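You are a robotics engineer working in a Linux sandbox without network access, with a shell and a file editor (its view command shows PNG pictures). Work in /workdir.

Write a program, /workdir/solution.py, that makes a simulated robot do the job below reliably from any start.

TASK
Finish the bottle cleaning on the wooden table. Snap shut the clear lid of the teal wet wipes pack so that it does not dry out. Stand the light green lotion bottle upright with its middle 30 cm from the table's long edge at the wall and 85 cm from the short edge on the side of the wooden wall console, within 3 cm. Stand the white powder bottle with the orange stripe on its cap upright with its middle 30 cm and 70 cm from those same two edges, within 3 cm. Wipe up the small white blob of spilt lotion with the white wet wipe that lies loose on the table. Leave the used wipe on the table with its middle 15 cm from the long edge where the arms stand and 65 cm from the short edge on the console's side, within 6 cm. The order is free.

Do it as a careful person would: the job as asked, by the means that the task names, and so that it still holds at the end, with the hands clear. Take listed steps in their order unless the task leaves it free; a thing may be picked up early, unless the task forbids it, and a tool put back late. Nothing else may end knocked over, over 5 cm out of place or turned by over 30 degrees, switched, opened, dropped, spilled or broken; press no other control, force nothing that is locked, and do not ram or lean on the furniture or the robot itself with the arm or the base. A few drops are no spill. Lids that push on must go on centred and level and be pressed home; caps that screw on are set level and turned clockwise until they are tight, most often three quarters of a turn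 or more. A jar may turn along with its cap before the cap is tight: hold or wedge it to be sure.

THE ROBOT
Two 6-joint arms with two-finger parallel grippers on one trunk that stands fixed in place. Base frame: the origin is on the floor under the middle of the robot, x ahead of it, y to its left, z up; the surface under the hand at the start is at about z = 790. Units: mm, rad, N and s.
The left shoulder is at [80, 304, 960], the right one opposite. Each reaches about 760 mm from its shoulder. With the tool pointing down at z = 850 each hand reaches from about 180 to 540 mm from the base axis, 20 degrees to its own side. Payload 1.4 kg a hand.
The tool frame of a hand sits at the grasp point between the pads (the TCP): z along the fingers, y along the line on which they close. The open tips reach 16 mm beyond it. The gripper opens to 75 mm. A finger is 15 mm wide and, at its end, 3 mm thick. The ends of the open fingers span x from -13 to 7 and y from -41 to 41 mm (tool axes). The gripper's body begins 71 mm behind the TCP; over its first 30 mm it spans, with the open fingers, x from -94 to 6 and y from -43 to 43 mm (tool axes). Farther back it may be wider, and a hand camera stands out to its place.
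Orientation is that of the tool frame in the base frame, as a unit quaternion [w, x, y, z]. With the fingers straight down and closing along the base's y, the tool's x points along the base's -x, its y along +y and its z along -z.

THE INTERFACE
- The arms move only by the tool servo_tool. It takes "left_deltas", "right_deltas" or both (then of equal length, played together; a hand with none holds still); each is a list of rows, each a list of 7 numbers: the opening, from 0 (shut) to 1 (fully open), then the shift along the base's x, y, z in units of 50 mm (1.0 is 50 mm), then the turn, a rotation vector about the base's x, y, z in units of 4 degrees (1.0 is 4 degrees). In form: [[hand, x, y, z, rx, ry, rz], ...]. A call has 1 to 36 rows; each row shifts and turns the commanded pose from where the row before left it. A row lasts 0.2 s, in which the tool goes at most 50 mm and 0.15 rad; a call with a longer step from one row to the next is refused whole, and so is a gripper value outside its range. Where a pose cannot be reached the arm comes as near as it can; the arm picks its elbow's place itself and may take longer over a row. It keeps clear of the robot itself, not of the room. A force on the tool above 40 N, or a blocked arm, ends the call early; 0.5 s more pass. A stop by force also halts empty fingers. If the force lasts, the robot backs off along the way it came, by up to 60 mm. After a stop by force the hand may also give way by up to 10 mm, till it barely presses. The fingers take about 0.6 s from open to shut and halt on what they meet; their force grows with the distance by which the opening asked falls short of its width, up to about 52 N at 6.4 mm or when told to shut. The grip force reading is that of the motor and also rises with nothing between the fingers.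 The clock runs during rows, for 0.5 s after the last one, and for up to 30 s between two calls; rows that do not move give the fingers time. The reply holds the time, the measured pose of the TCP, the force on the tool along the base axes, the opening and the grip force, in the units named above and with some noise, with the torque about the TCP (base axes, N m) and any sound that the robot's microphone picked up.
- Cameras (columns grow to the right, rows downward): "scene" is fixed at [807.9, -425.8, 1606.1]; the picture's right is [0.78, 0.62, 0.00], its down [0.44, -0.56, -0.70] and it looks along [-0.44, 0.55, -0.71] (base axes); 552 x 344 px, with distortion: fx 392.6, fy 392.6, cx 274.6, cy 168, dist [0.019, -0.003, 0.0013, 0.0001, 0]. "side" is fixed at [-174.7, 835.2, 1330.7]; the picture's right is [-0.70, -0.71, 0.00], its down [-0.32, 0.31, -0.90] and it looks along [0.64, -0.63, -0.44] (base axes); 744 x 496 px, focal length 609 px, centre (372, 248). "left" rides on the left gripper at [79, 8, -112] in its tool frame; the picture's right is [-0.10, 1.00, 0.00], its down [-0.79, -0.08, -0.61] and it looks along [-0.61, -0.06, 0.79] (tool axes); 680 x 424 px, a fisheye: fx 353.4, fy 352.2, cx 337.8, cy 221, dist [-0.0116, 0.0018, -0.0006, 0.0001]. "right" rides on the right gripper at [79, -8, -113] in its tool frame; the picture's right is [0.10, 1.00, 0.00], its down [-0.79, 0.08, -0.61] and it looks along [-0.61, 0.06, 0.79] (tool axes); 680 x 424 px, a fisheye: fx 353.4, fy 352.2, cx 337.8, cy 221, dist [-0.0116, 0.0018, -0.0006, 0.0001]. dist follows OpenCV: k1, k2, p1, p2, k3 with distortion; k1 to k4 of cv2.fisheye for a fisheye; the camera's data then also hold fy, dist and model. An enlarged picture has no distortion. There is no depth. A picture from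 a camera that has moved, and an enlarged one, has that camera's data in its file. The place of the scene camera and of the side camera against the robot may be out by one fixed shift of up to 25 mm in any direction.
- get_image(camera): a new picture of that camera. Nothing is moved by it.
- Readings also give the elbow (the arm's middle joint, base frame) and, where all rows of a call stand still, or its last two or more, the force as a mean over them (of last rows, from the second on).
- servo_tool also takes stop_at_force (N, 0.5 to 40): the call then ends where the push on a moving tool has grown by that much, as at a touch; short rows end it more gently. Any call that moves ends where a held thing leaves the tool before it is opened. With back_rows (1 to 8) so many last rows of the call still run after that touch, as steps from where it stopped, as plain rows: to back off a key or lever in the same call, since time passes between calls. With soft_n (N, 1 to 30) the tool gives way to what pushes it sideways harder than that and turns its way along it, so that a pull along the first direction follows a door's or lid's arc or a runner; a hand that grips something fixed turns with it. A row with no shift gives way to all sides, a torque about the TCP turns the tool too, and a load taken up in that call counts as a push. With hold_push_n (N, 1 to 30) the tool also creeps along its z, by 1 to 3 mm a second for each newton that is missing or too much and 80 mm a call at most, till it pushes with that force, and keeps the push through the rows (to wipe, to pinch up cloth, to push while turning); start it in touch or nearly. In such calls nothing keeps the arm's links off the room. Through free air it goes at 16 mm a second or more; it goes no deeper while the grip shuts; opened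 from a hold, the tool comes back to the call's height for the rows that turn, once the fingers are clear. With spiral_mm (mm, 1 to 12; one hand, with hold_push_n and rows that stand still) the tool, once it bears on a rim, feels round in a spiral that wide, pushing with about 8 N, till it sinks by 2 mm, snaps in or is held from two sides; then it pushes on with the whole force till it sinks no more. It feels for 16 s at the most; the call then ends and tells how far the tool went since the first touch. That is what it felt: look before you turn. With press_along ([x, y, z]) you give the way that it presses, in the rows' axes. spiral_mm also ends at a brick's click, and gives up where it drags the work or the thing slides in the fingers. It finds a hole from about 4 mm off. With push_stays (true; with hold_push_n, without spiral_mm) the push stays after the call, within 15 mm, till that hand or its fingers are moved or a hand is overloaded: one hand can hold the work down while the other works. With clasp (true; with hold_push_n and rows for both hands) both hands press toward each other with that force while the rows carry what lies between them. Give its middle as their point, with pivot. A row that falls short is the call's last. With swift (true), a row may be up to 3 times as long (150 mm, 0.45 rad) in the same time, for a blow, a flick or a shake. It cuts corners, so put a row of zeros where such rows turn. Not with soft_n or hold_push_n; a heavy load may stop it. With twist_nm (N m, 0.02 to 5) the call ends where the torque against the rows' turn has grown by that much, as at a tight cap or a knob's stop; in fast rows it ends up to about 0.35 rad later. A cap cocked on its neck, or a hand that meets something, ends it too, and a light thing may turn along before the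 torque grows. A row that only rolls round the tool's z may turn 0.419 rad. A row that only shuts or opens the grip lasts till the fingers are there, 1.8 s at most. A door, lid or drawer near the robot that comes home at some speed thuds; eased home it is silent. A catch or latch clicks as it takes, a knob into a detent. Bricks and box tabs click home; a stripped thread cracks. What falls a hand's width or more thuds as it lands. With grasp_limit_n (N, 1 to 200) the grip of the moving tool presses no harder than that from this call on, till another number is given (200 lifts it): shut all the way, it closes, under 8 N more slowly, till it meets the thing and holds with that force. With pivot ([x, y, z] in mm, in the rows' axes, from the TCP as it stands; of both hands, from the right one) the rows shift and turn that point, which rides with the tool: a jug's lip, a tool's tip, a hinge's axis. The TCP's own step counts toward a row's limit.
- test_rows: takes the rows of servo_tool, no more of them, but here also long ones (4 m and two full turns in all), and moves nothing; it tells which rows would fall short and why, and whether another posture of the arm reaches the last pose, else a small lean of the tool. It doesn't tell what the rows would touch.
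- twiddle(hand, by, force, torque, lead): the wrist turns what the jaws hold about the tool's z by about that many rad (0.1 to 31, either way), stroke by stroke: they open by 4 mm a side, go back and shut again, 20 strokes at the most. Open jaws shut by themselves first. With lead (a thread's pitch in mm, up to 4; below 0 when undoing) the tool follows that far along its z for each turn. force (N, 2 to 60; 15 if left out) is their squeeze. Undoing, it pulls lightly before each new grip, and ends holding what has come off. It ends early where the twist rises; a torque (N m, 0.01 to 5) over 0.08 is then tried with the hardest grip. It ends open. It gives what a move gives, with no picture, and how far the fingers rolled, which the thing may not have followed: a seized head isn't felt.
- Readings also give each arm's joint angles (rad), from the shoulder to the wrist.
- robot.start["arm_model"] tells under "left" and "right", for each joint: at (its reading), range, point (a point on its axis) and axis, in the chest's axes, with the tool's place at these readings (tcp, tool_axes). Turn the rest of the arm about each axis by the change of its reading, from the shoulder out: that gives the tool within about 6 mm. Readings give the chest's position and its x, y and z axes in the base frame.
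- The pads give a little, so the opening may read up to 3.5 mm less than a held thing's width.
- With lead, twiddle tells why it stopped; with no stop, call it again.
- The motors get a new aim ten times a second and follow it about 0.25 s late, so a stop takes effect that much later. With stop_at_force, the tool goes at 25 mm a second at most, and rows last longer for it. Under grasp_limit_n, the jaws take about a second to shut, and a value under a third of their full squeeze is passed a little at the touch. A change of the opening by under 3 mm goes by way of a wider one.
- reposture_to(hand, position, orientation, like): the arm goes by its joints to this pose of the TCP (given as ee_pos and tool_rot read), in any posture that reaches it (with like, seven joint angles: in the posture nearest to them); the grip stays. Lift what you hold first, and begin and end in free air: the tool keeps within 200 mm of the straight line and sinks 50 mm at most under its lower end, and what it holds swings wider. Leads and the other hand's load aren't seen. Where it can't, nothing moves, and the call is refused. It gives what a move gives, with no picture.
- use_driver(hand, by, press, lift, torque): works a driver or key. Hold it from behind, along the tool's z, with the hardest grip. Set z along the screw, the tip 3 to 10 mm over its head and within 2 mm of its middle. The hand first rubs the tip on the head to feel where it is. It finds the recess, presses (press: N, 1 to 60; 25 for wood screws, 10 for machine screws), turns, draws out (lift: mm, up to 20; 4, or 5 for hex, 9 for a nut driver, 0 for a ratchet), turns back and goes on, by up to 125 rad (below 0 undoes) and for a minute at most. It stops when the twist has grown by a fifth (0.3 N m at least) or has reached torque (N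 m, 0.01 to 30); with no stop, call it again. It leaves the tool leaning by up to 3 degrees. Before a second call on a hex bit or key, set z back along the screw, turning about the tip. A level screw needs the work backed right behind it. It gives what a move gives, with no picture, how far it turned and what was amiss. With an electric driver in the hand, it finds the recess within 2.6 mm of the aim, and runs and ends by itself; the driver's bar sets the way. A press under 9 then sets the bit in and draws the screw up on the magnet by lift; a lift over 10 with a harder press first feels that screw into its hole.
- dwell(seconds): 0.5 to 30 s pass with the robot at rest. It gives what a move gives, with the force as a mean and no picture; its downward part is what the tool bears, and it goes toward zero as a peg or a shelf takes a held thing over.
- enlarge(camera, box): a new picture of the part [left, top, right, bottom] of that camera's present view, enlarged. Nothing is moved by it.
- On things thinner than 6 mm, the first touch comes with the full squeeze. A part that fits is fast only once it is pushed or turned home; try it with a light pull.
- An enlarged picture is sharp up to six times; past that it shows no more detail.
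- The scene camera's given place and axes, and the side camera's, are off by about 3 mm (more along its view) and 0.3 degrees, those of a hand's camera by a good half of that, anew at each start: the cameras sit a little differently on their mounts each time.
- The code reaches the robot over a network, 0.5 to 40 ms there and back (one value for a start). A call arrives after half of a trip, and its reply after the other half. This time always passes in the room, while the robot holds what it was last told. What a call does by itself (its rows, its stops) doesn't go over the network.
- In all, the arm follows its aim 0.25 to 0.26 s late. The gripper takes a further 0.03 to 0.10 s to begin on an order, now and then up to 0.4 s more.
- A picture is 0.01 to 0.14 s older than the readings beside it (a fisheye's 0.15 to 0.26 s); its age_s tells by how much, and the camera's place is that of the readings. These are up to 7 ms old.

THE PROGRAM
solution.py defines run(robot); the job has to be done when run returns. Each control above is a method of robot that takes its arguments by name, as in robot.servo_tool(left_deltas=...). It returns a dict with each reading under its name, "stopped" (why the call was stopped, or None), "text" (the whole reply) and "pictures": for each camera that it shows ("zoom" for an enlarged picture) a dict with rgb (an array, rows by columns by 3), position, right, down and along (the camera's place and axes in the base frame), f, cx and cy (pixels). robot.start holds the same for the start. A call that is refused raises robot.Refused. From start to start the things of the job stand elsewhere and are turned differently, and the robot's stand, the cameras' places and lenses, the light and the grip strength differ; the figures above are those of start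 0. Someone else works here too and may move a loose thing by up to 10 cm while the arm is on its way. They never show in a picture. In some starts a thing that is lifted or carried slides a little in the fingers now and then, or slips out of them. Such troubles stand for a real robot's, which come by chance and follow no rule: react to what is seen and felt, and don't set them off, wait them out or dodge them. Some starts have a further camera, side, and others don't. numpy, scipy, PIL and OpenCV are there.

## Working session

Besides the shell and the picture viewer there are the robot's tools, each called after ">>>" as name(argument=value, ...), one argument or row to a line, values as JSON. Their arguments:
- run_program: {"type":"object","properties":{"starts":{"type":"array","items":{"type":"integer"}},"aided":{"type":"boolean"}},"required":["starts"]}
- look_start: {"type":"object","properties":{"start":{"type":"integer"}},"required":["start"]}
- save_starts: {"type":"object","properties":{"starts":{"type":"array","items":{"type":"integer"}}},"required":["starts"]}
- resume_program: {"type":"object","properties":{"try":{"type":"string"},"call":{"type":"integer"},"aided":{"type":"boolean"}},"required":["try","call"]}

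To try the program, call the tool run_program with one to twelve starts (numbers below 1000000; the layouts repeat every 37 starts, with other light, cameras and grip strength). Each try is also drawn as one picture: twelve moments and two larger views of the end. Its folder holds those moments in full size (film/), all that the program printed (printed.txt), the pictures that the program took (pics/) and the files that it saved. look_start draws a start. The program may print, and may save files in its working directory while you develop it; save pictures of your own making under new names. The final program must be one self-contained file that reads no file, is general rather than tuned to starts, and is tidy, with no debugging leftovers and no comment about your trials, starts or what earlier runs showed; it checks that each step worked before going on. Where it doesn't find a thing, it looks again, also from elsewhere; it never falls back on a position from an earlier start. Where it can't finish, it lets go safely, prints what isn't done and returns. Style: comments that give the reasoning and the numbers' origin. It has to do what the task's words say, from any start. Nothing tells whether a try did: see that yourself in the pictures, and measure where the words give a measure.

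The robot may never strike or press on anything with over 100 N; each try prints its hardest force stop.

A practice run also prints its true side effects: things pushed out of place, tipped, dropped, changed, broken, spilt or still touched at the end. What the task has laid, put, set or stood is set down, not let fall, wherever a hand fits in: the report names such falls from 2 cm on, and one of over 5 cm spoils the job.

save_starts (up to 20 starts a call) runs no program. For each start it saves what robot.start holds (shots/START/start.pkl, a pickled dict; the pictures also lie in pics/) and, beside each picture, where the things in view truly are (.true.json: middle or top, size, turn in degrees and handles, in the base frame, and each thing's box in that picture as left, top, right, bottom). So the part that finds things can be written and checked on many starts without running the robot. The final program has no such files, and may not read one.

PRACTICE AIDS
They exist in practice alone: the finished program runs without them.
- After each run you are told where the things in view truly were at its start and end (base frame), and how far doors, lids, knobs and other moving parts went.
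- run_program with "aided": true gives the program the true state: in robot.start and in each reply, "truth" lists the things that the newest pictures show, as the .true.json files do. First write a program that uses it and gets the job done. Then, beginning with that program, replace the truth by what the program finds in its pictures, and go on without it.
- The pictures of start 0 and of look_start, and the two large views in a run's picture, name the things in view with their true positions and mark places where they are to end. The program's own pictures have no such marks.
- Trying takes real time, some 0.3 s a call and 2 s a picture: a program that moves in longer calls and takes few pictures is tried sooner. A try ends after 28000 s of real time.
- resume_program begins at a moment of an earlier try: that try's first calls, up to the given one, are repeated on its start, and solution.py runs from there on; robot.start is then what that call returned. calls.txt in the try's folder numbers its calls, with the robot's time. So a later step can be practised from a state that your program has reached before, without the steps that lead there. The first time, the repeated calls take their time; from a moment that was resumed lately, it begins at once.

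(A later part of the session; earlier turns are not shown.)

```bash
cd /workdir; wc -l src/*; cat build.sh
```

```text
   75 src/10_head.py
   98 src/20_arm.py
  237 src/30_vision.py
  124 src/40_hand.py
  107 src/45_world.py
  119 src/50_rig.py
  277 src/60_things.py
  122 src/70_work.py
  176 src/75_find.py
  315 src/80_job.py
 1650 total
#!/bin/bash
# ./build.sh            final program;   ./build.sh dev/expN.py   experiment with logging (the real run() becomes main())
cd /workdir
if [ -z "$1" ]; then cat src/*.py | grep -v 'self.debug' > solution.py; else (cat src/*.py | sed 's/^def run(robot)/def main(robot)/'; cat "$@" dev/wrap.py) > solution.py; fi
python3 -m py_compile solution.py && wc -l solution.py
```

```bash
cd /workdir; cat src/10_head* src/20_arm* src/30_vision*
```

```text
"""Finish the bottle cleaning: shut the wipes pack, stand both bottles, wipe up the lotion.

The scene camera and the arms' readings are out by up to 25 mm and 6 degrees, so the
program first calibrates them against each other on the table's wood grain.  From then on
all positions are in that one calibrated frame.  Units: mm, rad, N.
"""
from functools import cached_property

import cv2
import numpy as np
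from scipy.spatial.transform import Rotation

TABLE_Z = 790.0                      # the table top; all cameras are calibrated onto this plane
UP = np.array([0.0, 0.0, 1.0])
DEG = np.pi / 180


class Trouble(Exception):
    """A step did not work out."""


def rot(vector):
    return Rotation.from_rotvec(vector).as_matrix()


def rotvec(matrix):
    return Rotation.from_matrix(matrix).as_rotvec()


def turn(axis, angle):
    """Rotation matrices about base axis 0, 1 or 2, for an array of angles."""
    angle = np.asarray(angle, float)
    i, j = (axis + 1) % 3, (axis + 2) % 3
    out = np.zeros(angle.shape + (3, 3))
    out[..., axis, axis] = 1
    out[..., i, i] = out[..., j, j] = np.cos(angle)
    out[..., j, i] = np.sin(angle)
    out[..., i, j] = -np.sin(angle)
    return out


def apply(matrix, vector):
    return (matrix @ np.asarray(vector, float)[..., None])[..., 0]


def norm(vector):
    return np.linalg.norm(vector, axis=-1)


def unit(vector):
    return vector / np.maximum(norm(vector), 1e-9)[..., None]


def wrap(angle, period=2 * np.pi):
    return (angle + period / 2) % period - period / 2


def grid(*axes):
    """All combinations of the given values, one per row."""
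    return np.stack(np.meshgrid(*axes, indexing="ij"), -1).reshape(-1, len(axes))


def plane(low, high, step, height=0.0):
    """A 2-D array of points that cover a rectangle, at a height above the table."""
    xs, ys = (np.arange(a, b, step, dtype=float) for a, b in zip(low, high))
    return grid(xs, ys, [TABLE_Z + height]).reshape(len(xs), len(ys), 3)


FINGERS_DOWN = np.diag([-1.0, 1.0, -1.0])


def aim(heading, pitch, lean=0.0):
    """Tool orientation: fingers along a heading, pitched below the level, then leaned about it."""
    return turn(2, heading) @ turn(0, lean) @ turn(1, np.asarray(pitch) - np.pi / 2) @ FINGERS_DOWN


# ---------------------------------------------------------------- arm geometry

JOINTS = [0, 1, 3, 4, 5, 6]          # the readings' third joint is fixed
SQUARE = np.array([0, 0, 1, 1, 1, 0]) * np.pi / 2   # upper arm up, forearm ahead, fingers down
# Give of the links under their weight, unseen by the motors (rad per N m), and the link
# masses that go with it; both fitted to hand-camera poses.
SAG = np.array([0, 0.04, 0.02, 0.35, 0.7, 0]) * DEG
MASSES = (1.4, 1.0, 0.7, 0.8)


class Arm:
    """Kinematics of one arm for whole arrays of postures, nominal and calibrated."""

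    def __init__(self, start, name):
        model = start["arm_model"][name]
        self.sign = 1 if name == "left" else -1        # the arms are mirror images
        self.limits = np.array(model["range"])[JOINTS]
        # Turn the given model to the square posture and read the link lengths off it.
        points = np.array(model["point"])[JOINTS].tolist() + [model["tcp"]]
        points, axes = np.array(points), np.array(model["axis"])[JOINTS]
        for j, angle in enumerate(SQUARE - np.array(model["at"])[JOINTS]):
            step = rot(axes[j] / norm(axes[j]) * angle)
            points[j + 1:] = (points[j + 1:] - points[j]) @ step.T + points[j]
            axes[j + 1:] = axes[j + 1:] @ step.T
        points += start["chest position"]
        wrist = np.array([points[3, 0], points[3, 1], points[4, 2]])
        self.base = np.array([points[0, 0], points[0, 1], points[1, 2]])
        self.links = np.diff([self.base, *points[1:4], wrist], axis=0) * [1, 0, 1]
        self.hand = FINGERS_DOWN @ (points[6] - wrist)
        # Calibration: joint offsets, then shift and turn of the arm's base and of its camera.
        self.error = np.zeros(18)

    def nominal(self, q):
        """TCP, tool axes, joint centres and joint axes as the robot itself reckons them."""
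        q = np.asarray(q, float)
        swing = turn(2, -self.sign * q[..., 0])
        pitches = np.cumsum(q[..., 1:4] - SQUARE[1:4], -1)
        frames = [swing] + [swing @ turn(1, pitches[..., j]) for j in range(3)]
        points = [np.broadcast_to(self.base, q.shape[:-1] + (3,))]
        for frame, link in zip(frames, self.links):
            points.append(points[-1] + frame @ link)
        tool = (frames[3] @ turn(0, self.sign * (q[..., 4] - SQUARE[4]))
                @ turn(2, self.sign * q[..., 5]) @ FINGERS_DOWN)
        axes = [-self.sign * swing[..., 2], *[swing[..., 1]] * 3,
                self.sign * frames[3][..., 0], -self.sign * tool[..., 2]]
        return (points[4] + tool @ self.hand, tool,
                np.stack(points + points[4:], -2), np.stack(axes, -2))

    def torques(self, q, force):
        """Joint torques (N m) of a force on the TCP."""
        tcp, _, points, axes = self.nominal(q)
        return (np.cross(tcp[..., None, :] - points, force) * axes).sum(-1) / 1000

    def sag(self, q):
        tcp, tool, points, axes = self.nominal(q)
        centres = (points[..., 1:3, :].mean(-2), points[..., 2:4, :].mean(-2), points[..., 4, :],
                   tcp + tool @ [-44.0, 0, -110])
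        torque = 0
        for centre, mass, carriers in zip(centres, MASSES, (2, 3, 4, 6)):
            lever = np.cross(centre[..., None, :] - points, -UP * mass * 9.81e-3)
            torque = torque + (lever * axes).sum(-1) * (np.arange(6) < carriers)
        return SAG * torque

    def forward(self, q):
        """Like nominal, but where the arm truly is at these joint readings."""
        tcp, tool, points, axes = self.nominal(q + self.error[:6] + self.sag(q))
        tilt, origin = rot(self.error[9:12]), self.base + self.error[6:9]
        return ((tcp - self.base) @ tilt.T + origin, tilt @ tool,
                (points - self.base) @ tilt.T + origin, axes @ tilt.T)

    def inverse(self, tcp, tool):
        """Joint readings that truly give a pose, elbow up; NaN where it is out of reach."""
        tilt = rot(self.error[9:12])
        tool = tilt.T @ tool
        wrist = (tcp - self.base - self.error[6:9]) @ tilt - tool @ self.hand
        heading = np.arctan2(wrist[..., 1], wrist[..., 0])
        m = turn(2, -heading) @ tool @ FINGERS_DOWN
        pitch = np.arctan2(m[..., 0, 2], m[..., 2, 2])
        reach = apply(turn(2, -heading), wrist) - self.links[0] - turn(1, pitch) @ self.links[3]
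        upper, fore, span = norm(self.links[1]), norm(self.links[2]), norm(reach)
        with np.errstate(invalid="ignore"):
            bend = np.arccos((span ** 2 - upper ** 2 - fore ** 2) / (2 * upper * fore))
        shoulder = (np.arctan2(reach[..., 0], reach[..., 2])
                    - np.arctan2(fore * np.sin(bend), upper + fore * np.cos(bend)))
        elbow = bend - np.arctan2(self.links[2, 0], self.links[2, 2])
        q = SQUARE + np.stack([-self.sign * heading, shoulder, elbow, wrap(pitch - shoulder - elbow),
                               self.sign * np.arcsin(np.clip(-m[..., 1, 2], -1, 1)),
                               self.sign * np.arctan2(m[..., 1, 0], m[..., 1, 1])], -1)
        return q - self.error[:6] - self.sag(q)

    def slack(self, q):
        """Angle left to the nearest joint stop or singularity; negative beyond it."""
        low, high = self.limits.T.copy()
        low[2] = 0.5                                   # the arm is straight at 0.24, and twitches near it
        low[4], high[4] = low[4] + 0.06, high[4] - 0.06     # the wrist's axes line up at its stops
        return np.nan_to_num(np.minimum(q - low, high - q).min(-1), nan=-1.0)


# ---------------------------------------------------------------- pictures

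WOOD, PALE, LIME, TEAL, MAT = np.eye(5)


class View:
    """A picture with its camera."""

    def __init__(self, picture):
        self.rgb = picture["rgb"]
        self.place = np.array(picture["position"], float)
        self.axes = rot(rotvec(np.array([picture[k] for k in ("right", "down", "along")]).T))
        self.focal = np.array([picture["f"], picture.get("fy", picture["f"])])
        self.centre = np.array([picture["cx"], picture["cy"]])
        self.model, self.dist = picture.get("model"), picture.get("dist")

    def at(self, place, axes):
        view = object.__new__(View)
        view.__dict__.update(self.__dict__, place=place, axes=axes)
        return view

    def moved(self, change):
        return self.at(self.place + change[:3], rot(change[3:]) @ self.axes)

    def project(self, points):
        local = (np.asarray(points, float) - self.place) @ self.axes
        if self.model == "fisheye":
            radius = np.maximum(norm(local[..., :2]), 1e-9)
            angle = np.arctan2(radius, local[..., 2])
            angle = angle * np.polyval([*self.dist[::-1], 1], angle ** 2)
            flat = local[..., :2] * (angle / radius)[..., None]
        else:
            flat = local[..., :2] / np.maximum(local[..., 2:], 1e-3)
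            if self.model == "radial":      # the tangential terms are under half a pixel
                k1, k2, _, _, k3 = self.dist
                flat = flat * np.polyval([k3, k2, k1, 1], np.minimum(norm(flat) ** 2, 4))[..., None]
        return flat * self.focal + self.centre

    def shows(self, pixels, border=2):
        size = np.array(self.rgb.shape[1::-1])
        return ((pixels >= border) & (pixels <= size - 1 - border)).all(-1)

    def without(self, shapes):
        """The view with convex shapes, given by points, blacked out; black counts as unseen."""
        view = self.at(self.place, self.axes)
        view.__dict__.pop("colours", None)
        view.rgb = self.rgb.copy()
        for points in shapes:
            ahead = points[(points - self.place) @ self.axes[:, 2] > 5]
            if len(ahead):
                cv2.fillConvexPoly(view.rgb, cv2.convexHull(np.int32(np.clip(self.project(ahead), -9999, 9999))), 0)
        return view

    def fineness(self, points):
        """Length on the table (mm) that one pixel covers at these points."""
        return norm(points - self.place) ** 2 / (self.place[2] - TABLE_Z) / self.focal[0]

    @cached_property
    def colours(self):
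        """A mask for each of the five colours, by ratios, which the light's strength leaves alone."""
        red, green, blue = np.moveaxis(blur(self.rgb.astype(np.float32), 1.0) + 2, 2, 0)
        total, hue = red + green + blue, (green - blue) / np.maximum(red - blue, 1)
        wood = (red - blue > 0.2 * total) & (hue > 0.3) & (hue < 0.8) & (total > 45)
        bright = green > 0.4 * (np.median(red[wood]) if wood.any() else 120)     # the fingers are darker
        # Measured (cool, cold): white and grey (0, 0), the lotion bottle (0.15, -0.35), the pack
        # (1, 0.2), the green mat (0.6, -0.5).
        cool, cold = np.log(green / red), np.log(blue / green)
        lime = (cool - cold > 0.33) & (cool > -0.08) & (cool < 0.4) & (cold < -0.15)
        pale = (np.abs(cool) < 0.3) & (np.abs(cold) < 0.4) & ~lime
        teal = (cool > 0.3) & (cold > -0.1) & (cold < 0.45)
        masks = [wood, pale & bright & ~wood, lime & bright, teal & bright, (cool > 0.35) & (cold < -0.25)]
        return 255 * np.stack(masks, -1).astype(np.uint8)

    def sees(self, points):
        """The share of each colour in the direction of an array of points; none outside the picture."""
        pixels = self.project(points)
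        return sample(self.colours, pixels.reshape(len(pixels), -1, 2)).reshape(points.shape[:-1] + (5,)) / 255


def blur(image, sigma):
    return cv2.GaussianBlur(image, (0, 0), sigma)


def shrink(mask, by):
    return cv2.erode(mask.astype(np.uint8), np.ones((2 * by + 1,) * 2, np.uint8))


def grow(mask, by):
    return cv2.dilate(mask.astype(np.uint8), np.ones((2 * by + 1,) * 2, np.uint8))


def sample(image, pixels):
    """Bilinear values of an image on a 2-D array of pixel positions."""
    return cv2.remap(image, np.clip(pixels, -9, 9999).astype(np.float32), None, cv2.INTER_LINEAR)


def islands(mask):
    """A mask of each connected part."""
    count, labels = cv2.connectedComponents(mask.astype(np.uint8))
    return (labels == label for label in range(1, count))


def whiteness(views, cells):
    """How much bluer than the wood each table cell is, as a part of the wood's red; NaN if never seen.

    Whatever stands in the way is dark or else bluer than wood, so the least of all views is true.
    """
    least = np.full(cells.shape[:2], np.nan)
    for view in views:
        pixels = view.project(cells)
        rgb, wood = sample(blur(view.rgb.astype(np.float32), 0.8), pixels), view.sees(cells) @ WOOD > 0.5
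        if wood.sum() > 300:
            red, _, blue = np.median(rgb[wood], 0)
            lit = (shrink(wood | (rgb[..., 0] > 0.5 * red), 1) > 0) & view.shows(pixels) & (view.fineness(cells) < 4)
            least[lit] = np.fmin(least, (rgb[..., 2] - blue) / red)[lit]
    return least


# ---------------------------------------------------------------- the wood grain as a landmark

CELL = 1.5                           # mm per cell of the table map, about one enlarged pixel
PATCH = 48                           # cells along a patch of grain that is matched as a whole


def table_flow(view, points):
    """How the table points under fixed pixels move when the camera shifts and turns."""
    ray = points - view.place
    drop = np.concatenate([np.broadcast_to(np.eye(2), (len(ray), 2, 2)),
                           -(ray[:, :2] / ray[:, 2:])[..., None]], 2)
    return np.concatenate([drop, drop @ np.cross(np.eye(3), ray[:, None]).transpose(0, 2, 1)], 2)


class GrainMap:
    """The table's wood grain seen from above; a camera's true pose is found by matching it."""

    def __init__(self, views):
        self.cells = plane([100, -800], [1150, 900], CELL)     # all that the arms face
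        self.grain = np.zeros(self.cells.shape[:2], np.float32)
        self.weight = np.zeros_like(self.grain)
        for view in views:
            self.add(view)

    @staticmethod
    def flatten(view, cells, coarsest):
        """Contrast-normalised grain on the cells, and where wood is seen finely enough."""
        pixels = view.project(cells)
        wood = sample(shrink(view.colours @ WOOD > 0, 2), pixels) > 0
        seen = np.float32(wood & view.shows(pixels) & (view.fineness(cells) < coarsest))
        light = sample(blur(np.log(view.rgb[..., :2].sum(2, dtype=np.float32) + 10), 0.6), pixels)

        def mean(image, sigma):
            return blur(image * seen, sigma) / (blur(seen, sigma) + 1e-4)

        grain = mean(light, 1) - mean(light, 5)
        return seen * grain / np.sqrt(mean(grain ** 2, 8) + 0.004 ** 2), seen

    def add(self, view, coarsest=6.0):
        grain, seen = self.flatten(view, self.cells, coarsest)
        weight = blur(seen, 3) * seen
        self.grain = (self.grain * self.weight + grain * weight) / np.maximum(self.weight + weight, 1e-6)
        self.weight += weight

    def correlate(self, view, reach):
        """Patches of a view, and each one's correlation with the map over shifts of +-reach cells."""
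        middle = ((view.place - self.cells[0, 0])[:2] / CELL).astype(int)
        top, left = np.maximum(middle - 330, 0)
        cells = self.cells[top:middle[0] + 330, left:middle[1] + 330]
        grain, seen = self.flatten(view, cells, 3.2)
        padded = np.pad(self.grain, reach)[top:, left:]
        points, scores = [], []
        for i, j in grid(*[np.arange(0, n - PATCH, 30) for n in seen.shape]):
            patch, mask = grain[i:i + PATCH, j:j + PATCH], seen[i:i + PATCH, j:j + PATCH]
            window = padded[i:i + PATCH + 2 * reach, j:j + PATCH + 2 * reach]
            if mask.mean() > 0.7 and window.any():
                energy = np.maximum(cv2.matchTemplate(window ** 2, mask, cv2.TM_CCORR), 0.4 * PATCH ** 2)
                scores.append(cv2.matchTemplate(window, patch, cv2.TM_CCORR)
                              / np.sqrt(energy * (patch ** 2).sum()))
                points.append(cells[i:i + PATCH, j:j + PATCH].mean((0, 1)))
        return np.array(points), np.array(scores)

    @staticmethod
    def peaks(scores):
        """Shift, sharpness (2 x 2; low along the grain) and height of each correlation peak."""
        shifts, sharpness = [], []
        for score in scores:
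            size = len(score)
            i, j = np.clip(np.unravel_index(score.argmax(), score.shape), 2, size - 3)
            s = score[i - 2:i + 3:2, j - 2:j + 3:2]
            slope = np.array([s[2, 1] - s[0, 1], s[1, 2] - s[1, 0]]) / 4
            mixed = (s[2, 2] + s[0, 0] - s[2, 0] - s[0, 2]) / 4
            bends, ways = np.linalg.eigh(-np.array([[s[2, 1] + s[0, 1] - 2 * s[1, 1], mixed],
                                                    [mixed, s[1, 2] + s[1, 0] - 2 * s[1, 1]]]) / 4)
            curve = ways * np.maximum(bends, 1e-3) @ ways.T
            shifts.append(np.array([i, j]) - size // 2 + np.clip(np.linalg.solve(curve, slope), -2, 2))
            sharpness.append(curve)
        return np.array(shifts) * CELL, np.array(sharpness) / CELL ** 2, scores.max((1, 2))

    def locate(self, view, shift, angle):
        """Find a view that may be out by about this shift and angle.

        Returns it with its information matrix and the table points used, or None.
        """
        prior = np.diag(np.repeat([shift, angle], 3) ** -2.0)
        reach = int(min(70, (2 * shift + 900 * angle) / CELL + 6))
        points, scores = self.correlate(view, reach)
        if len(points) < 12:
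            return None
        # Grain repeats, so single peaks may lie: try poses from triples and let all patches vote.
        flow = table_flow(view, points)
        shifts, _, heights = self.peaks(scores)
        triples = np.random.default_rng(0).choice(np.argsort(-heights)[:len(points) // 2 + 2], (3000, 3))
        square = np.einsum("nia,nib->nab", flow, flow) / 16
        pull = np.einsum("nia,ni->na", flow, shifts) / 16
        guesses = np.linalg.solve(square[triples].sum(1) + prior, pull[triples].sum(1)[..., None])[..., 0]
        index = np.rint(np.einsum("nia,ga->ign", flow, guesses) / CELL).astype(int) + reach
        widened = np.array([cv2.dilate(score, np.ones((5, 5), np.uint8)) for score in scores])
        votes = np.maximum(widened[(np.arange(len(points)), *np.clip(index, 0, 2 * reach))], 0) ** 2
        view = view.moved(guesses[votes.sum(1).argmax()])
        for reach in (14, 8, 6):
            points, scores = self.correlate(view, reach)
            if len(points) < 12:
                return None
            flow = table_flow(view, points)
            shifts, sharpness, heights = self.peaks(scores)
            sharpness *= 30 * np.clip(heights - 0.35, 0, 1)[:, None, None]
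            change = np.zeros(6)
            for scale in (9, 4, 2, 1, 1):
                miss = shifts - flow @ change
                misfit = np.einsum("ni,nij,nj->n", miss, sharpness, miss)
                weighted = np.einsum("n,nia,nij->naj", (1 + misfit / scale) ** -2, flow, sharpness)
                information = (weighted @ flow).sum(0) + prior
                change = np.linalg.solve(information, apply(weighted, shifts).sum(0))
            view = view.moved(change)
        agree = (heights > 0.5) & (misfit < 2)
        return (view, information, points[agree]) if agree.sum() >= max(12, 0.4 * len(points)) else None
```

```bash
cd /workdir; cat src/40_hand* src/45_world* src/50_rig*
```

```text
# ---------------------------------------------------------------- moving an arm

LAG = np.array([0.17, 0.5, 0.42, 0.32, 0.35, 0.32]) * DEG    # by which friction holds each joint back
STIFFNESS = np.array([80, 80, 80, 10, 10, 10])               # N m per rad of the joints' servos
MAX_ROWS = 36
OPEN_WIDTH = 75.0


class Hand:
    """One arm: follows paths given as joint readings, making up for friction and load."""

    def __init__(self, rig, name):
        self.rig, self.name = rig, name
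        self.arm = Arm(rig.robot.start, name)
        self.opening = self.width / OPEN_WIDTH
        self.target = self.q                 # where the joints are meant to be
        self.command = self.arm.nominal(self.q)[:2]    # the pose that the robot's next row starts from
        self.way = np.zeros(6)               # the direction in which each joint last went
        self.trim = np.zeros(6)              # what settling had to add to the command
        self.effort = np.zeros(3)            # force that the hand exerts, such as bearing a weight
        self.load = []                       # balls that cover what the hand holds, in tool axes
        self.in_step = True                  # whether the command is known to be the robot's

    @property
    def q(self):
        return np.array(self.rig.reading[self.name + "_joint angles"])[JOINTS]

    @property
    def width(self):
        return self.rig.reading[self.name + "_width"]

    def pose(self):
        return self.arm.forward(self.q)[:2]

    def bearing(self, place):
        """Heading from the arm's base to a place."""
        return np.arctan2(place[..., 1] - self.arm.base[1], place[..., 0] - self.arm.base[0])

    def line(self, tcp, tool=None, start=None):
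        """Postures along a straight line to a pose."""
        tcp0, tool0 = self.arm.forward(self.target if start is None else start)[:2]
        spin = np.zeros(3) if tool is None else rotvec(tool @ tool0.T)
        part = np.linspace(0, 1, 3 + int(max(norm(tcp - tcp0) / 5, norm(spin) / 0.03)))[:, None]
        return self.arm.inverse(tcp0 + part * (tcp - tcp0), rot(part * spin) @ tool0)

    def pace(self, path, speed):
        """Cut a path into rows of 0.2 s, with a gentle start and end."""
        path = np.vstack([self.target, path])
        parts = np.linspace(0, 1, 9)[1:, None]
        path = np.vstack([path[:1]] + [a + parts * (b - a) for a, b in zip(path, path[1:])])
        tcp, tool = self.arm.nominal(path)[:2]
        spin = norm(rotvec(tool[1:] @ tool[:-1].transpose(0, 2, 1)))
        swing = np.maximum(spin, np.abs(np.diff(path, axis=0)).max(1))
        cost = np.maximum(norm(np.diff(tcp, axis=0)), 330 * swing) / (0.2 * speed)
        done = np.concatenate([[0], np.cumsum(cost + 1e-9)])
        count = int(done[-1]) + 3
        steps = np.minimum(1, np.minimum(np.arange(1, count + 1), np.arange(count, 0, -1)) / 2.5)
        marks = np.cumsum(steps) / steps.sum() * done[-1]
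        return np.stack([np.interp(marks, done, joint) for joint in path.T], 1)

    def play(self, postures, opening=None, effort=None):
        """Send one row per posture; opening and effort go evenly to their new values."""
        count = len(postures)
        openings = np.linspace(self.opening, self.opening if opening is None else opening, count + 1)[1:]
        efforts = np.linspace(self.effort, self.effort if effort is None else effort, count + 1)[1:]
        for first in range(0, count, MAX_ROWS):
            rows = []
            for k in range(first, min(first + MAX_ROWS, count)):
                # A joint that turns round has to cross its friction band before it moves.
                self.way = np.clip(self.way + 6 * (postures[k] - self.target) / LAG, -1, 1)
                self.target, self.opening, self.effort = postures[k], openings[k], efforts[k]
                joints = (self.target + LAG * self.way + self.trim
                          + self.arm.torques(self.target, self.effort) / STIFFNESS)
                tcp, tool = self.arm.nominal(np.clip(joints, *(self.arm.limits.T + [[0.01], [-0.01]])))[:2]
                shift, spin = tcp - self.command[0], rotvec(tool @ self.command[1].T)
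                part = min(1, 49 / (norm(shift) + 1e-9), 0.147 / (norm(spin) + 1e-9))   # a row's limits
                self.command = self.command[0] + part * shift, rot(part * spin) @ self.command[1]
                rows.append([float(np.clip(self.opening, 0, 1)), *(part * shift / 50).tolist(),
                             *(part * spin / (4 * DEG)).tolist()])
            reply = self.rig.robot.servo_tool(**{self.name + "_deltas": rows})
            self.rig.note(reply)
            self.in_step &= not any("out of reach" in key for key in reply)
            miss = norm(self.pose()[0] - self.arm.forward(self.target)[0])
            if reply["stopped"] or (miss > 30 and not self.in_step):
                self.resume()
                raise Trouble("the %s arm stopped (%s)" % (self.name, reply["stopped"] or "out of reach"))

    def resume(self):
        """After a stop the robot goes on from about where the arm stands."""
        self.target, self.command, self.in_step = self.q, self.arm.nominal(self.q)[:2], False
        self.way, self.trim, self.effort = np.zeros(6), np.zeros(6), np.zeros(3)

    def get_in_step(self):
        """Rows are relative, so after a stop name a pose outright; this needs free air."""
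        if not self.in_step:
            self.resume()
            position, orientation, like = (list(self.rig.reading[self.name + key])
                                           for key in ("_ee_pos", "_tool_rot", "_joint angles"))
            self.rig.note(self.rig.robot.reposture_to(hand=self.name, position=position,
                                                      orientation=orientation, like=like))
            self.in_step = True

    def go(self, path, speed=180, **changes):
        if self.arm.slack(np.array(path)).min() < -0.1:
            raise Trouble("the %s arm cannot reach that far" % self.name)
        self.play(self.pace(path, speed), **changes)

    def hold(self, rows=1, **changes):
        self.play(np.tile(self.target, (rows, 1)), **changes)

    def settle(self, within=1.5):
        """Nudge the joints until the TCP reads this close to where it is meant to be."""
        for _ in range(4):
            miss = self.target - self.q
            tcp = self.arm.nominal([self.q, self.target])[0]
            if norm(tcp[1] - tcp[0]) < within and np.abs(miss).max() < 0.8 * DEG:
                break
            off = np.abs(miss) > 0.08 * DEG            # above the readings' noise
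            onward = off & (np.sign(miss) == self.way)
            self.trim += np.where(onward, miss, np.sign(miss) * np.maximum(np.abs(miss) - LAG, 0))
            self.way = np.where(off, np.sign(miss), self.way)
            self.hold(2)



# ---------------------------------------------------------------- keeping clear

class Block:
    """An obstacle: a box with rounded edges."""

    def __init__(self, centre, half, axes=np.eye(3), rounding=0.0):
        self.centre, self.axes = np.array(centre, float), axes
        self.core, self.rounding = np.array(half, float) - rounding, rounding

    @classmethod
    def between(cls, low, high):
        return cls(np.add(high, low) / 2, np.subtract(high, low) / 2)

    def shape(self, margin):
        return self.centre + grid(*[[-1, 0, 1]] * 3) * (self.core + self.rounding + margin) @ self.axes.T

    def distance(self, points):
        gap = np.abs((points - self.centre) @ self.axes) - self.core
        return norm(np.maximum(gap, 0)) + np.minimum(gap.max(-1), 0) - self.rounding


# A finger is a wedge-shaped plate: (x, z, thickness) in tool axes, from the task's figures and
# from pictures of the hand.  The rest of the hand is given as balls (x, y, z, radius).
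FINGER = [(4, 14, 3), (-8, 14, 3), (3, 0, 6), (-10, 0, 6), (-21, 0, 6), (1, -18, 10), (-17, -18, 10),
          (-34, -18, 10), (-2, -36, 17), (-26, -36, 17), (-50, -36, 17), (-6, -55, 24), (-34, -55, 24),
          (-62, -55, 24), (-20, -72, 27), (-84, -66, 27)]
FINGER_EDGE = (-98, -70, -45, -10), (-55, -47, -25, 16)     # x and z along the plate's slanting edge
PALM = [(x, y, -78, 14) for x in (-8, -33, -59, -84) for y in (-29, 0, 29)]
MOTOR = [(-44, 0, z, 30) for z in (-105, -135, -165, -195)]
CAMERA = [(20, 0, -125, 9), (50, 0, -125, 9), (88, 0, -123, 25)]


def arm_balls(arm, q, width, load=()):
    """Centres and radii of balls that cover an arm; load adds a held thing's, in tool axes."""
    tcp, tool, points, axes = arm.forward(q)
    fingers = [(x, side * (width + thick) / 2, z, thick / 2) for x, z, thick in FINGER for side in (-1, 1)]
    hand = np.array([*fingers, *PALM, *MOTOR, *CAMERA, *load], float)
    elbow, knuckle, wrist = (points[..., j, None, :] for j in (2, 3, 4))
    along = np.linspace(0, 1, 5)[:, None]
    links = [elbow + along * (knuckle - elbow),                           # forearm
             wrist + along[::2] * 58 * arm.sign * axes[..., 4, None, :]]    # wrist motor
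    centres = np.concatenate([tcp[..., None, :] + hand[:, :3] @ np.swapaxes(tool, -1, -2), *links], -2)
    return centres, np.concatenate([hand[:, 3], np.full(5, 45), np.full(3, 36)])


def without_arm(view, hand, q):
    """A view with an arm and its load blacked out: the fingers mirror the wood, the links are white."""
    sphere = unit(grid(*[[-1, -0.4, 0.4, 1]] * 3))
    return view.without(centre + (radius + 9) * sphere
                        for centre, radius in zip(*arm_balls(hand.arm, q, hand.width, hand.load))
                        if norm(centre - view.place) > radius + 20)


def clearance(arm, q, obstacles, width=OPEN_WIDTH, load=(), touched=()):
    """Free space (mm) around an arm in each posture; negative where it cannot take the posture.

    The fingers may meet those obstacles that are listed as touched.
    """
    out = np.full(q.shape[:-1], -99.0)
    valid = np.flatnonzero(arm.slack(q) > 0)
    for part in np.array_split(valid, len(valid) // 2000 + 1):
        centres, radii = arm_balls(arm, q.reshape(-1, 6)[part], width, load)
        out.flat[part] = np.min([(obstacle.distance(centres) - radii)[:, 2 * len(FINGER) * (obstacle in touched):]
                                 .min(-1) for obstacle in obstacles], 0)
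    return out


def route(start, goal, room, scale, margin):
    """Corners of a short way between two states that keeps a margin of room(states); or None.

    scale turns each coordinate into mm at the hand.  Near ends that lie in a tight place the
    margin is only as wide as that place allows.
    """
    def length(a, b):
        return norm((b - a) * scale)

    def free(states):
        need = np.minimum(ends[0] + 0.2 * length(start, states), ends[1] + 0.2 * length(goal, states))
        return room(states) > np.minimum(need - 3, margin)

    def joined(a, b):
        a, b = np.broadcast_arrays(a, b)
        good = np.ones(len(a), bool)
        for step in (60, 12):                # most legs fail the coarse test already
            if good.any():
                part = np.linspace(0, 1, 3 + int(length(a, b)[good].max() / step))[:, None, None]
                good[good] = free(a[good] + part * (b - a)[good]).all(0)
        return good

    ends = room(np.array([start, goal]))
    if joined(start[None], goal[None])[0]:
        return [start, goal]
    random = np.random.default_rng(0)
    vias = (start + np.clip(random.uniform(-0.3, 1.3, (1500, 1)), 0, 1) * (goal - start)
            + random.normal(size=(1500, len(start))) * random.uniform(15, 150, (1500, 1)) / scale)
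    vias = vias[free(vias)][:250]
    first, last = joined(start, vias), joined(vias, goal)
    if (first & last).any():
        return [start, min(vias[first & last], key=lambda via: length(start, via) + length(via, goal)), goal]
    pairs = grid(np.flatnonzero(first), np.flatnonzero(last))
    a, b = vias[random.permutation(pairs)[:400].T]
    legs = [(p, q) for p, q, good in zip(a, b, joined(a, b)) if good]
    if not legs:
        return None
    return [start, *min(legs, key=lambda leg: length(start, leg[0]) + length(*leg) + length(leg[1], goal)), goal]

# ---------------------------------------------------------------- cameras and calibration

# Expected size of the errors: the scene camera's shift and turn (from the task), then per
# arm its joint offsets, its base's shift and turn and its camera's shift and turn.
SCENE_SPREAD = np.repeat([15, 0.3 * DEG], 3)
ARM_SPREAD = np.concatenate([np.array([1, 0.8, 0.8, 3, 2, 2.5]) * DEG, [4, 4, 3],
                             np.array([0.4, 1.2, 0.3]) * DEG, np.repeat([2, 0.2 * DEG], 3)])
VIEW_NOISE = np.diag(np.repeat([1.0, 0.13 * DEG], 3) ** 2)     # play in the joints


class Rig:
    """The robot's two hands and its cameras, calibrated into one frame."""

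    def __init__(self, robot):
        self.robot, self.reading, self.clicks = robot, robot.start, 0
        self.hands = {name: Hand(self, name) for name in ("left", "right")}
        self.scene_error = np.zeros(6)
        self.sightings = []                  # hand pictures whose true pose the grain map gave
        self.map = None

    def note(self, reply):
        self.reading = reply
        self.clicks += any(line.startswith("heard") and "click" in line for line in reply["text"].splitlines())

    def scene(self, box=None):
        """The scene camera's picture, or an enlarged part of it."""
        if box is None:
            picture = self.robot.get_image(camera="scene")["pictures"]["scene"]
        else:
            picture = self.robot.enlarge(camera="scene", box=[int(v) for v in box])["pictures"]["zoom"]
        return View(picture).moved(self.scene_error)

    def scene_at(self, centre, radius):
        """An enlarged scene picture of a place; None if the camera does not show it."""
        whole = View(self.robot.start["pictures"]["scene"]).moved(self.scene_error)
        size = np.array(whole.rgb.shape[1::-1])
        middle, half = whole.project(centre), radius * whole.focal[0] / norm(centre - whole.place)
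        low, high = np.maximum(middle - half, 0), np.minimum(middle + half, size)
        return self.scene([*low, *high]) if (high - low).min() > half / 2 else None

    def true_view(self, hand, q, given):
        """A hand picture with its camera put where the arm's calibration says it is."""
        read_tcp, read_tool = hand.arm.nominal(q)[:2]
        tcp, tool = hand.arm.forward(q)[:2]
        mount = hand.arm.error[12:]
        return given.at(tcp + tool @ ((given.place - read_tcp) @ read_tool + mount[:3]),
                        tool @ rot(mount[3:]) @ read_tool.T @ given.axes)

    def snap(self, hand):
        self.note(self.robot.dwell(seconds=0.5))       # a picture is up to 0.26 s old
        return View(self.robot.get_image(camera=hand.name)["pictures"][hand.name])

    def look(self, hand):
        """A calibrated hand picture; where it shows enough wood it also refines the calibration."""
        given = self.snap(hand)
        if self.sight(hand, hand.q, given, 4, 0.6 * DEG):
            self.fit()
        return self.true_view(hand, hand.q, given)

    def sight(self, hand, q, given, shift, angle, scene=None):
        found = self.map.locate(self.true_view(hand, q, given), shift, angle)
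        if found is None:
            return False
        view, information, points = found
        # An error of the scene camera warps the map and so moves the pose found in it.
        coupling = np.zeros((6, 6)) if scene is None else -np.linalg.lstsq(
            table_flow(view, points).reshape(-1, 6), table_flow(scene, points).reshape(-1, 6), rcond=None)[0]
        whiten = np.linalg.cholesky(np.linalg.inv(np.linalg.inv(information) + VIEW_NOISE)).T
        self.sightings.append((hand, q, given, view, coupling, whiten))
        return True

    def fit(self):
        """Fit both arms' errors, and a correction of the scene camera, to all sightings."""
        arms = [hand.arm for hand in self.hands.values()]
        spread = np.concatenate([SCENE_SPREAD, ARM_SPREAD, ARM_SPREAD])
        offset = np.concatenate([self.scene_error / SCENE_SPREAD, np.zeros(36)])

        def misses(x, sightings):
            scene, arms[0].error, arms[1].error = np.split(x * spread, [6, 24])
            out = []
            for hand, q, given, found, coupling, whiten in sightings:
                view = self.true_view(hand, q, given)
                miss = np.concatenate([found.place - view.place, rotvec(found.axes @ view.axes.T)])
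                out.append(whiten @ (miss - coupling @ scene))
            return np.array(out)

        x = np.concatenate([np.zeros(6), arms[0].error, arms[1].error]) / spread
        miss = misses(x, self.sightings)
        slope = np.stack([misses(x + 0.01 * unit, self.sightings) - miss for unit in np.eye(42)], -1) / 0.01
        weight = np.ones(len(miss))
        for _ in range(6):                   # reweighting drops a picture that was matched wrongly
            normal = np.einsum("n,nia,nib->ab", weight, slope, slope) + np.eye(42)
            step = -np.linalg.solve(normal, np.einsum("n,nia,ni->a", weight, slope, miss) + x + offset)
            weight = 1 / (1 + ((miss + slope @ step) ** 2).sum(1) / 20)
        misses(x + step, [])
        return step[:6] * SCENE_SPREAD

    def calibrate(self, tiles, shots):
        """Calibrate from enlarged scene pictures and (hand, joints, picture) triples."""
        for shift, angle in ((15, 3.5 * DEG), (5, 1 * DEG)):
            views = [tile.moved(self.scene_error) for tile in tiles]
            self.map, self.sightings = GrainMap(views), []
            for shot in shots:
                self.sight(*shot, shift, angle, views[0])
            for hand in self.hands.values():
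                if sum(sighting[0] is hand for sighting in self.sightings) < 3:
                    return False
            self.fit()
            self.scene_error = self.scene_error + self.fit()
        # From here on the scene camera is taken as known, and the hands' pictures widen the map.
        self.map, self.sightings = GrainMap([tile.moved(self.scene_error) for tile in tiles]), []
        for shot in shots:
            self.sight(*shot, 3, 0.5 * DEG)
        for sighting in self.sightings:
            self.map.add(sighting[3], 2.5)
        self.fit()
        return True
```

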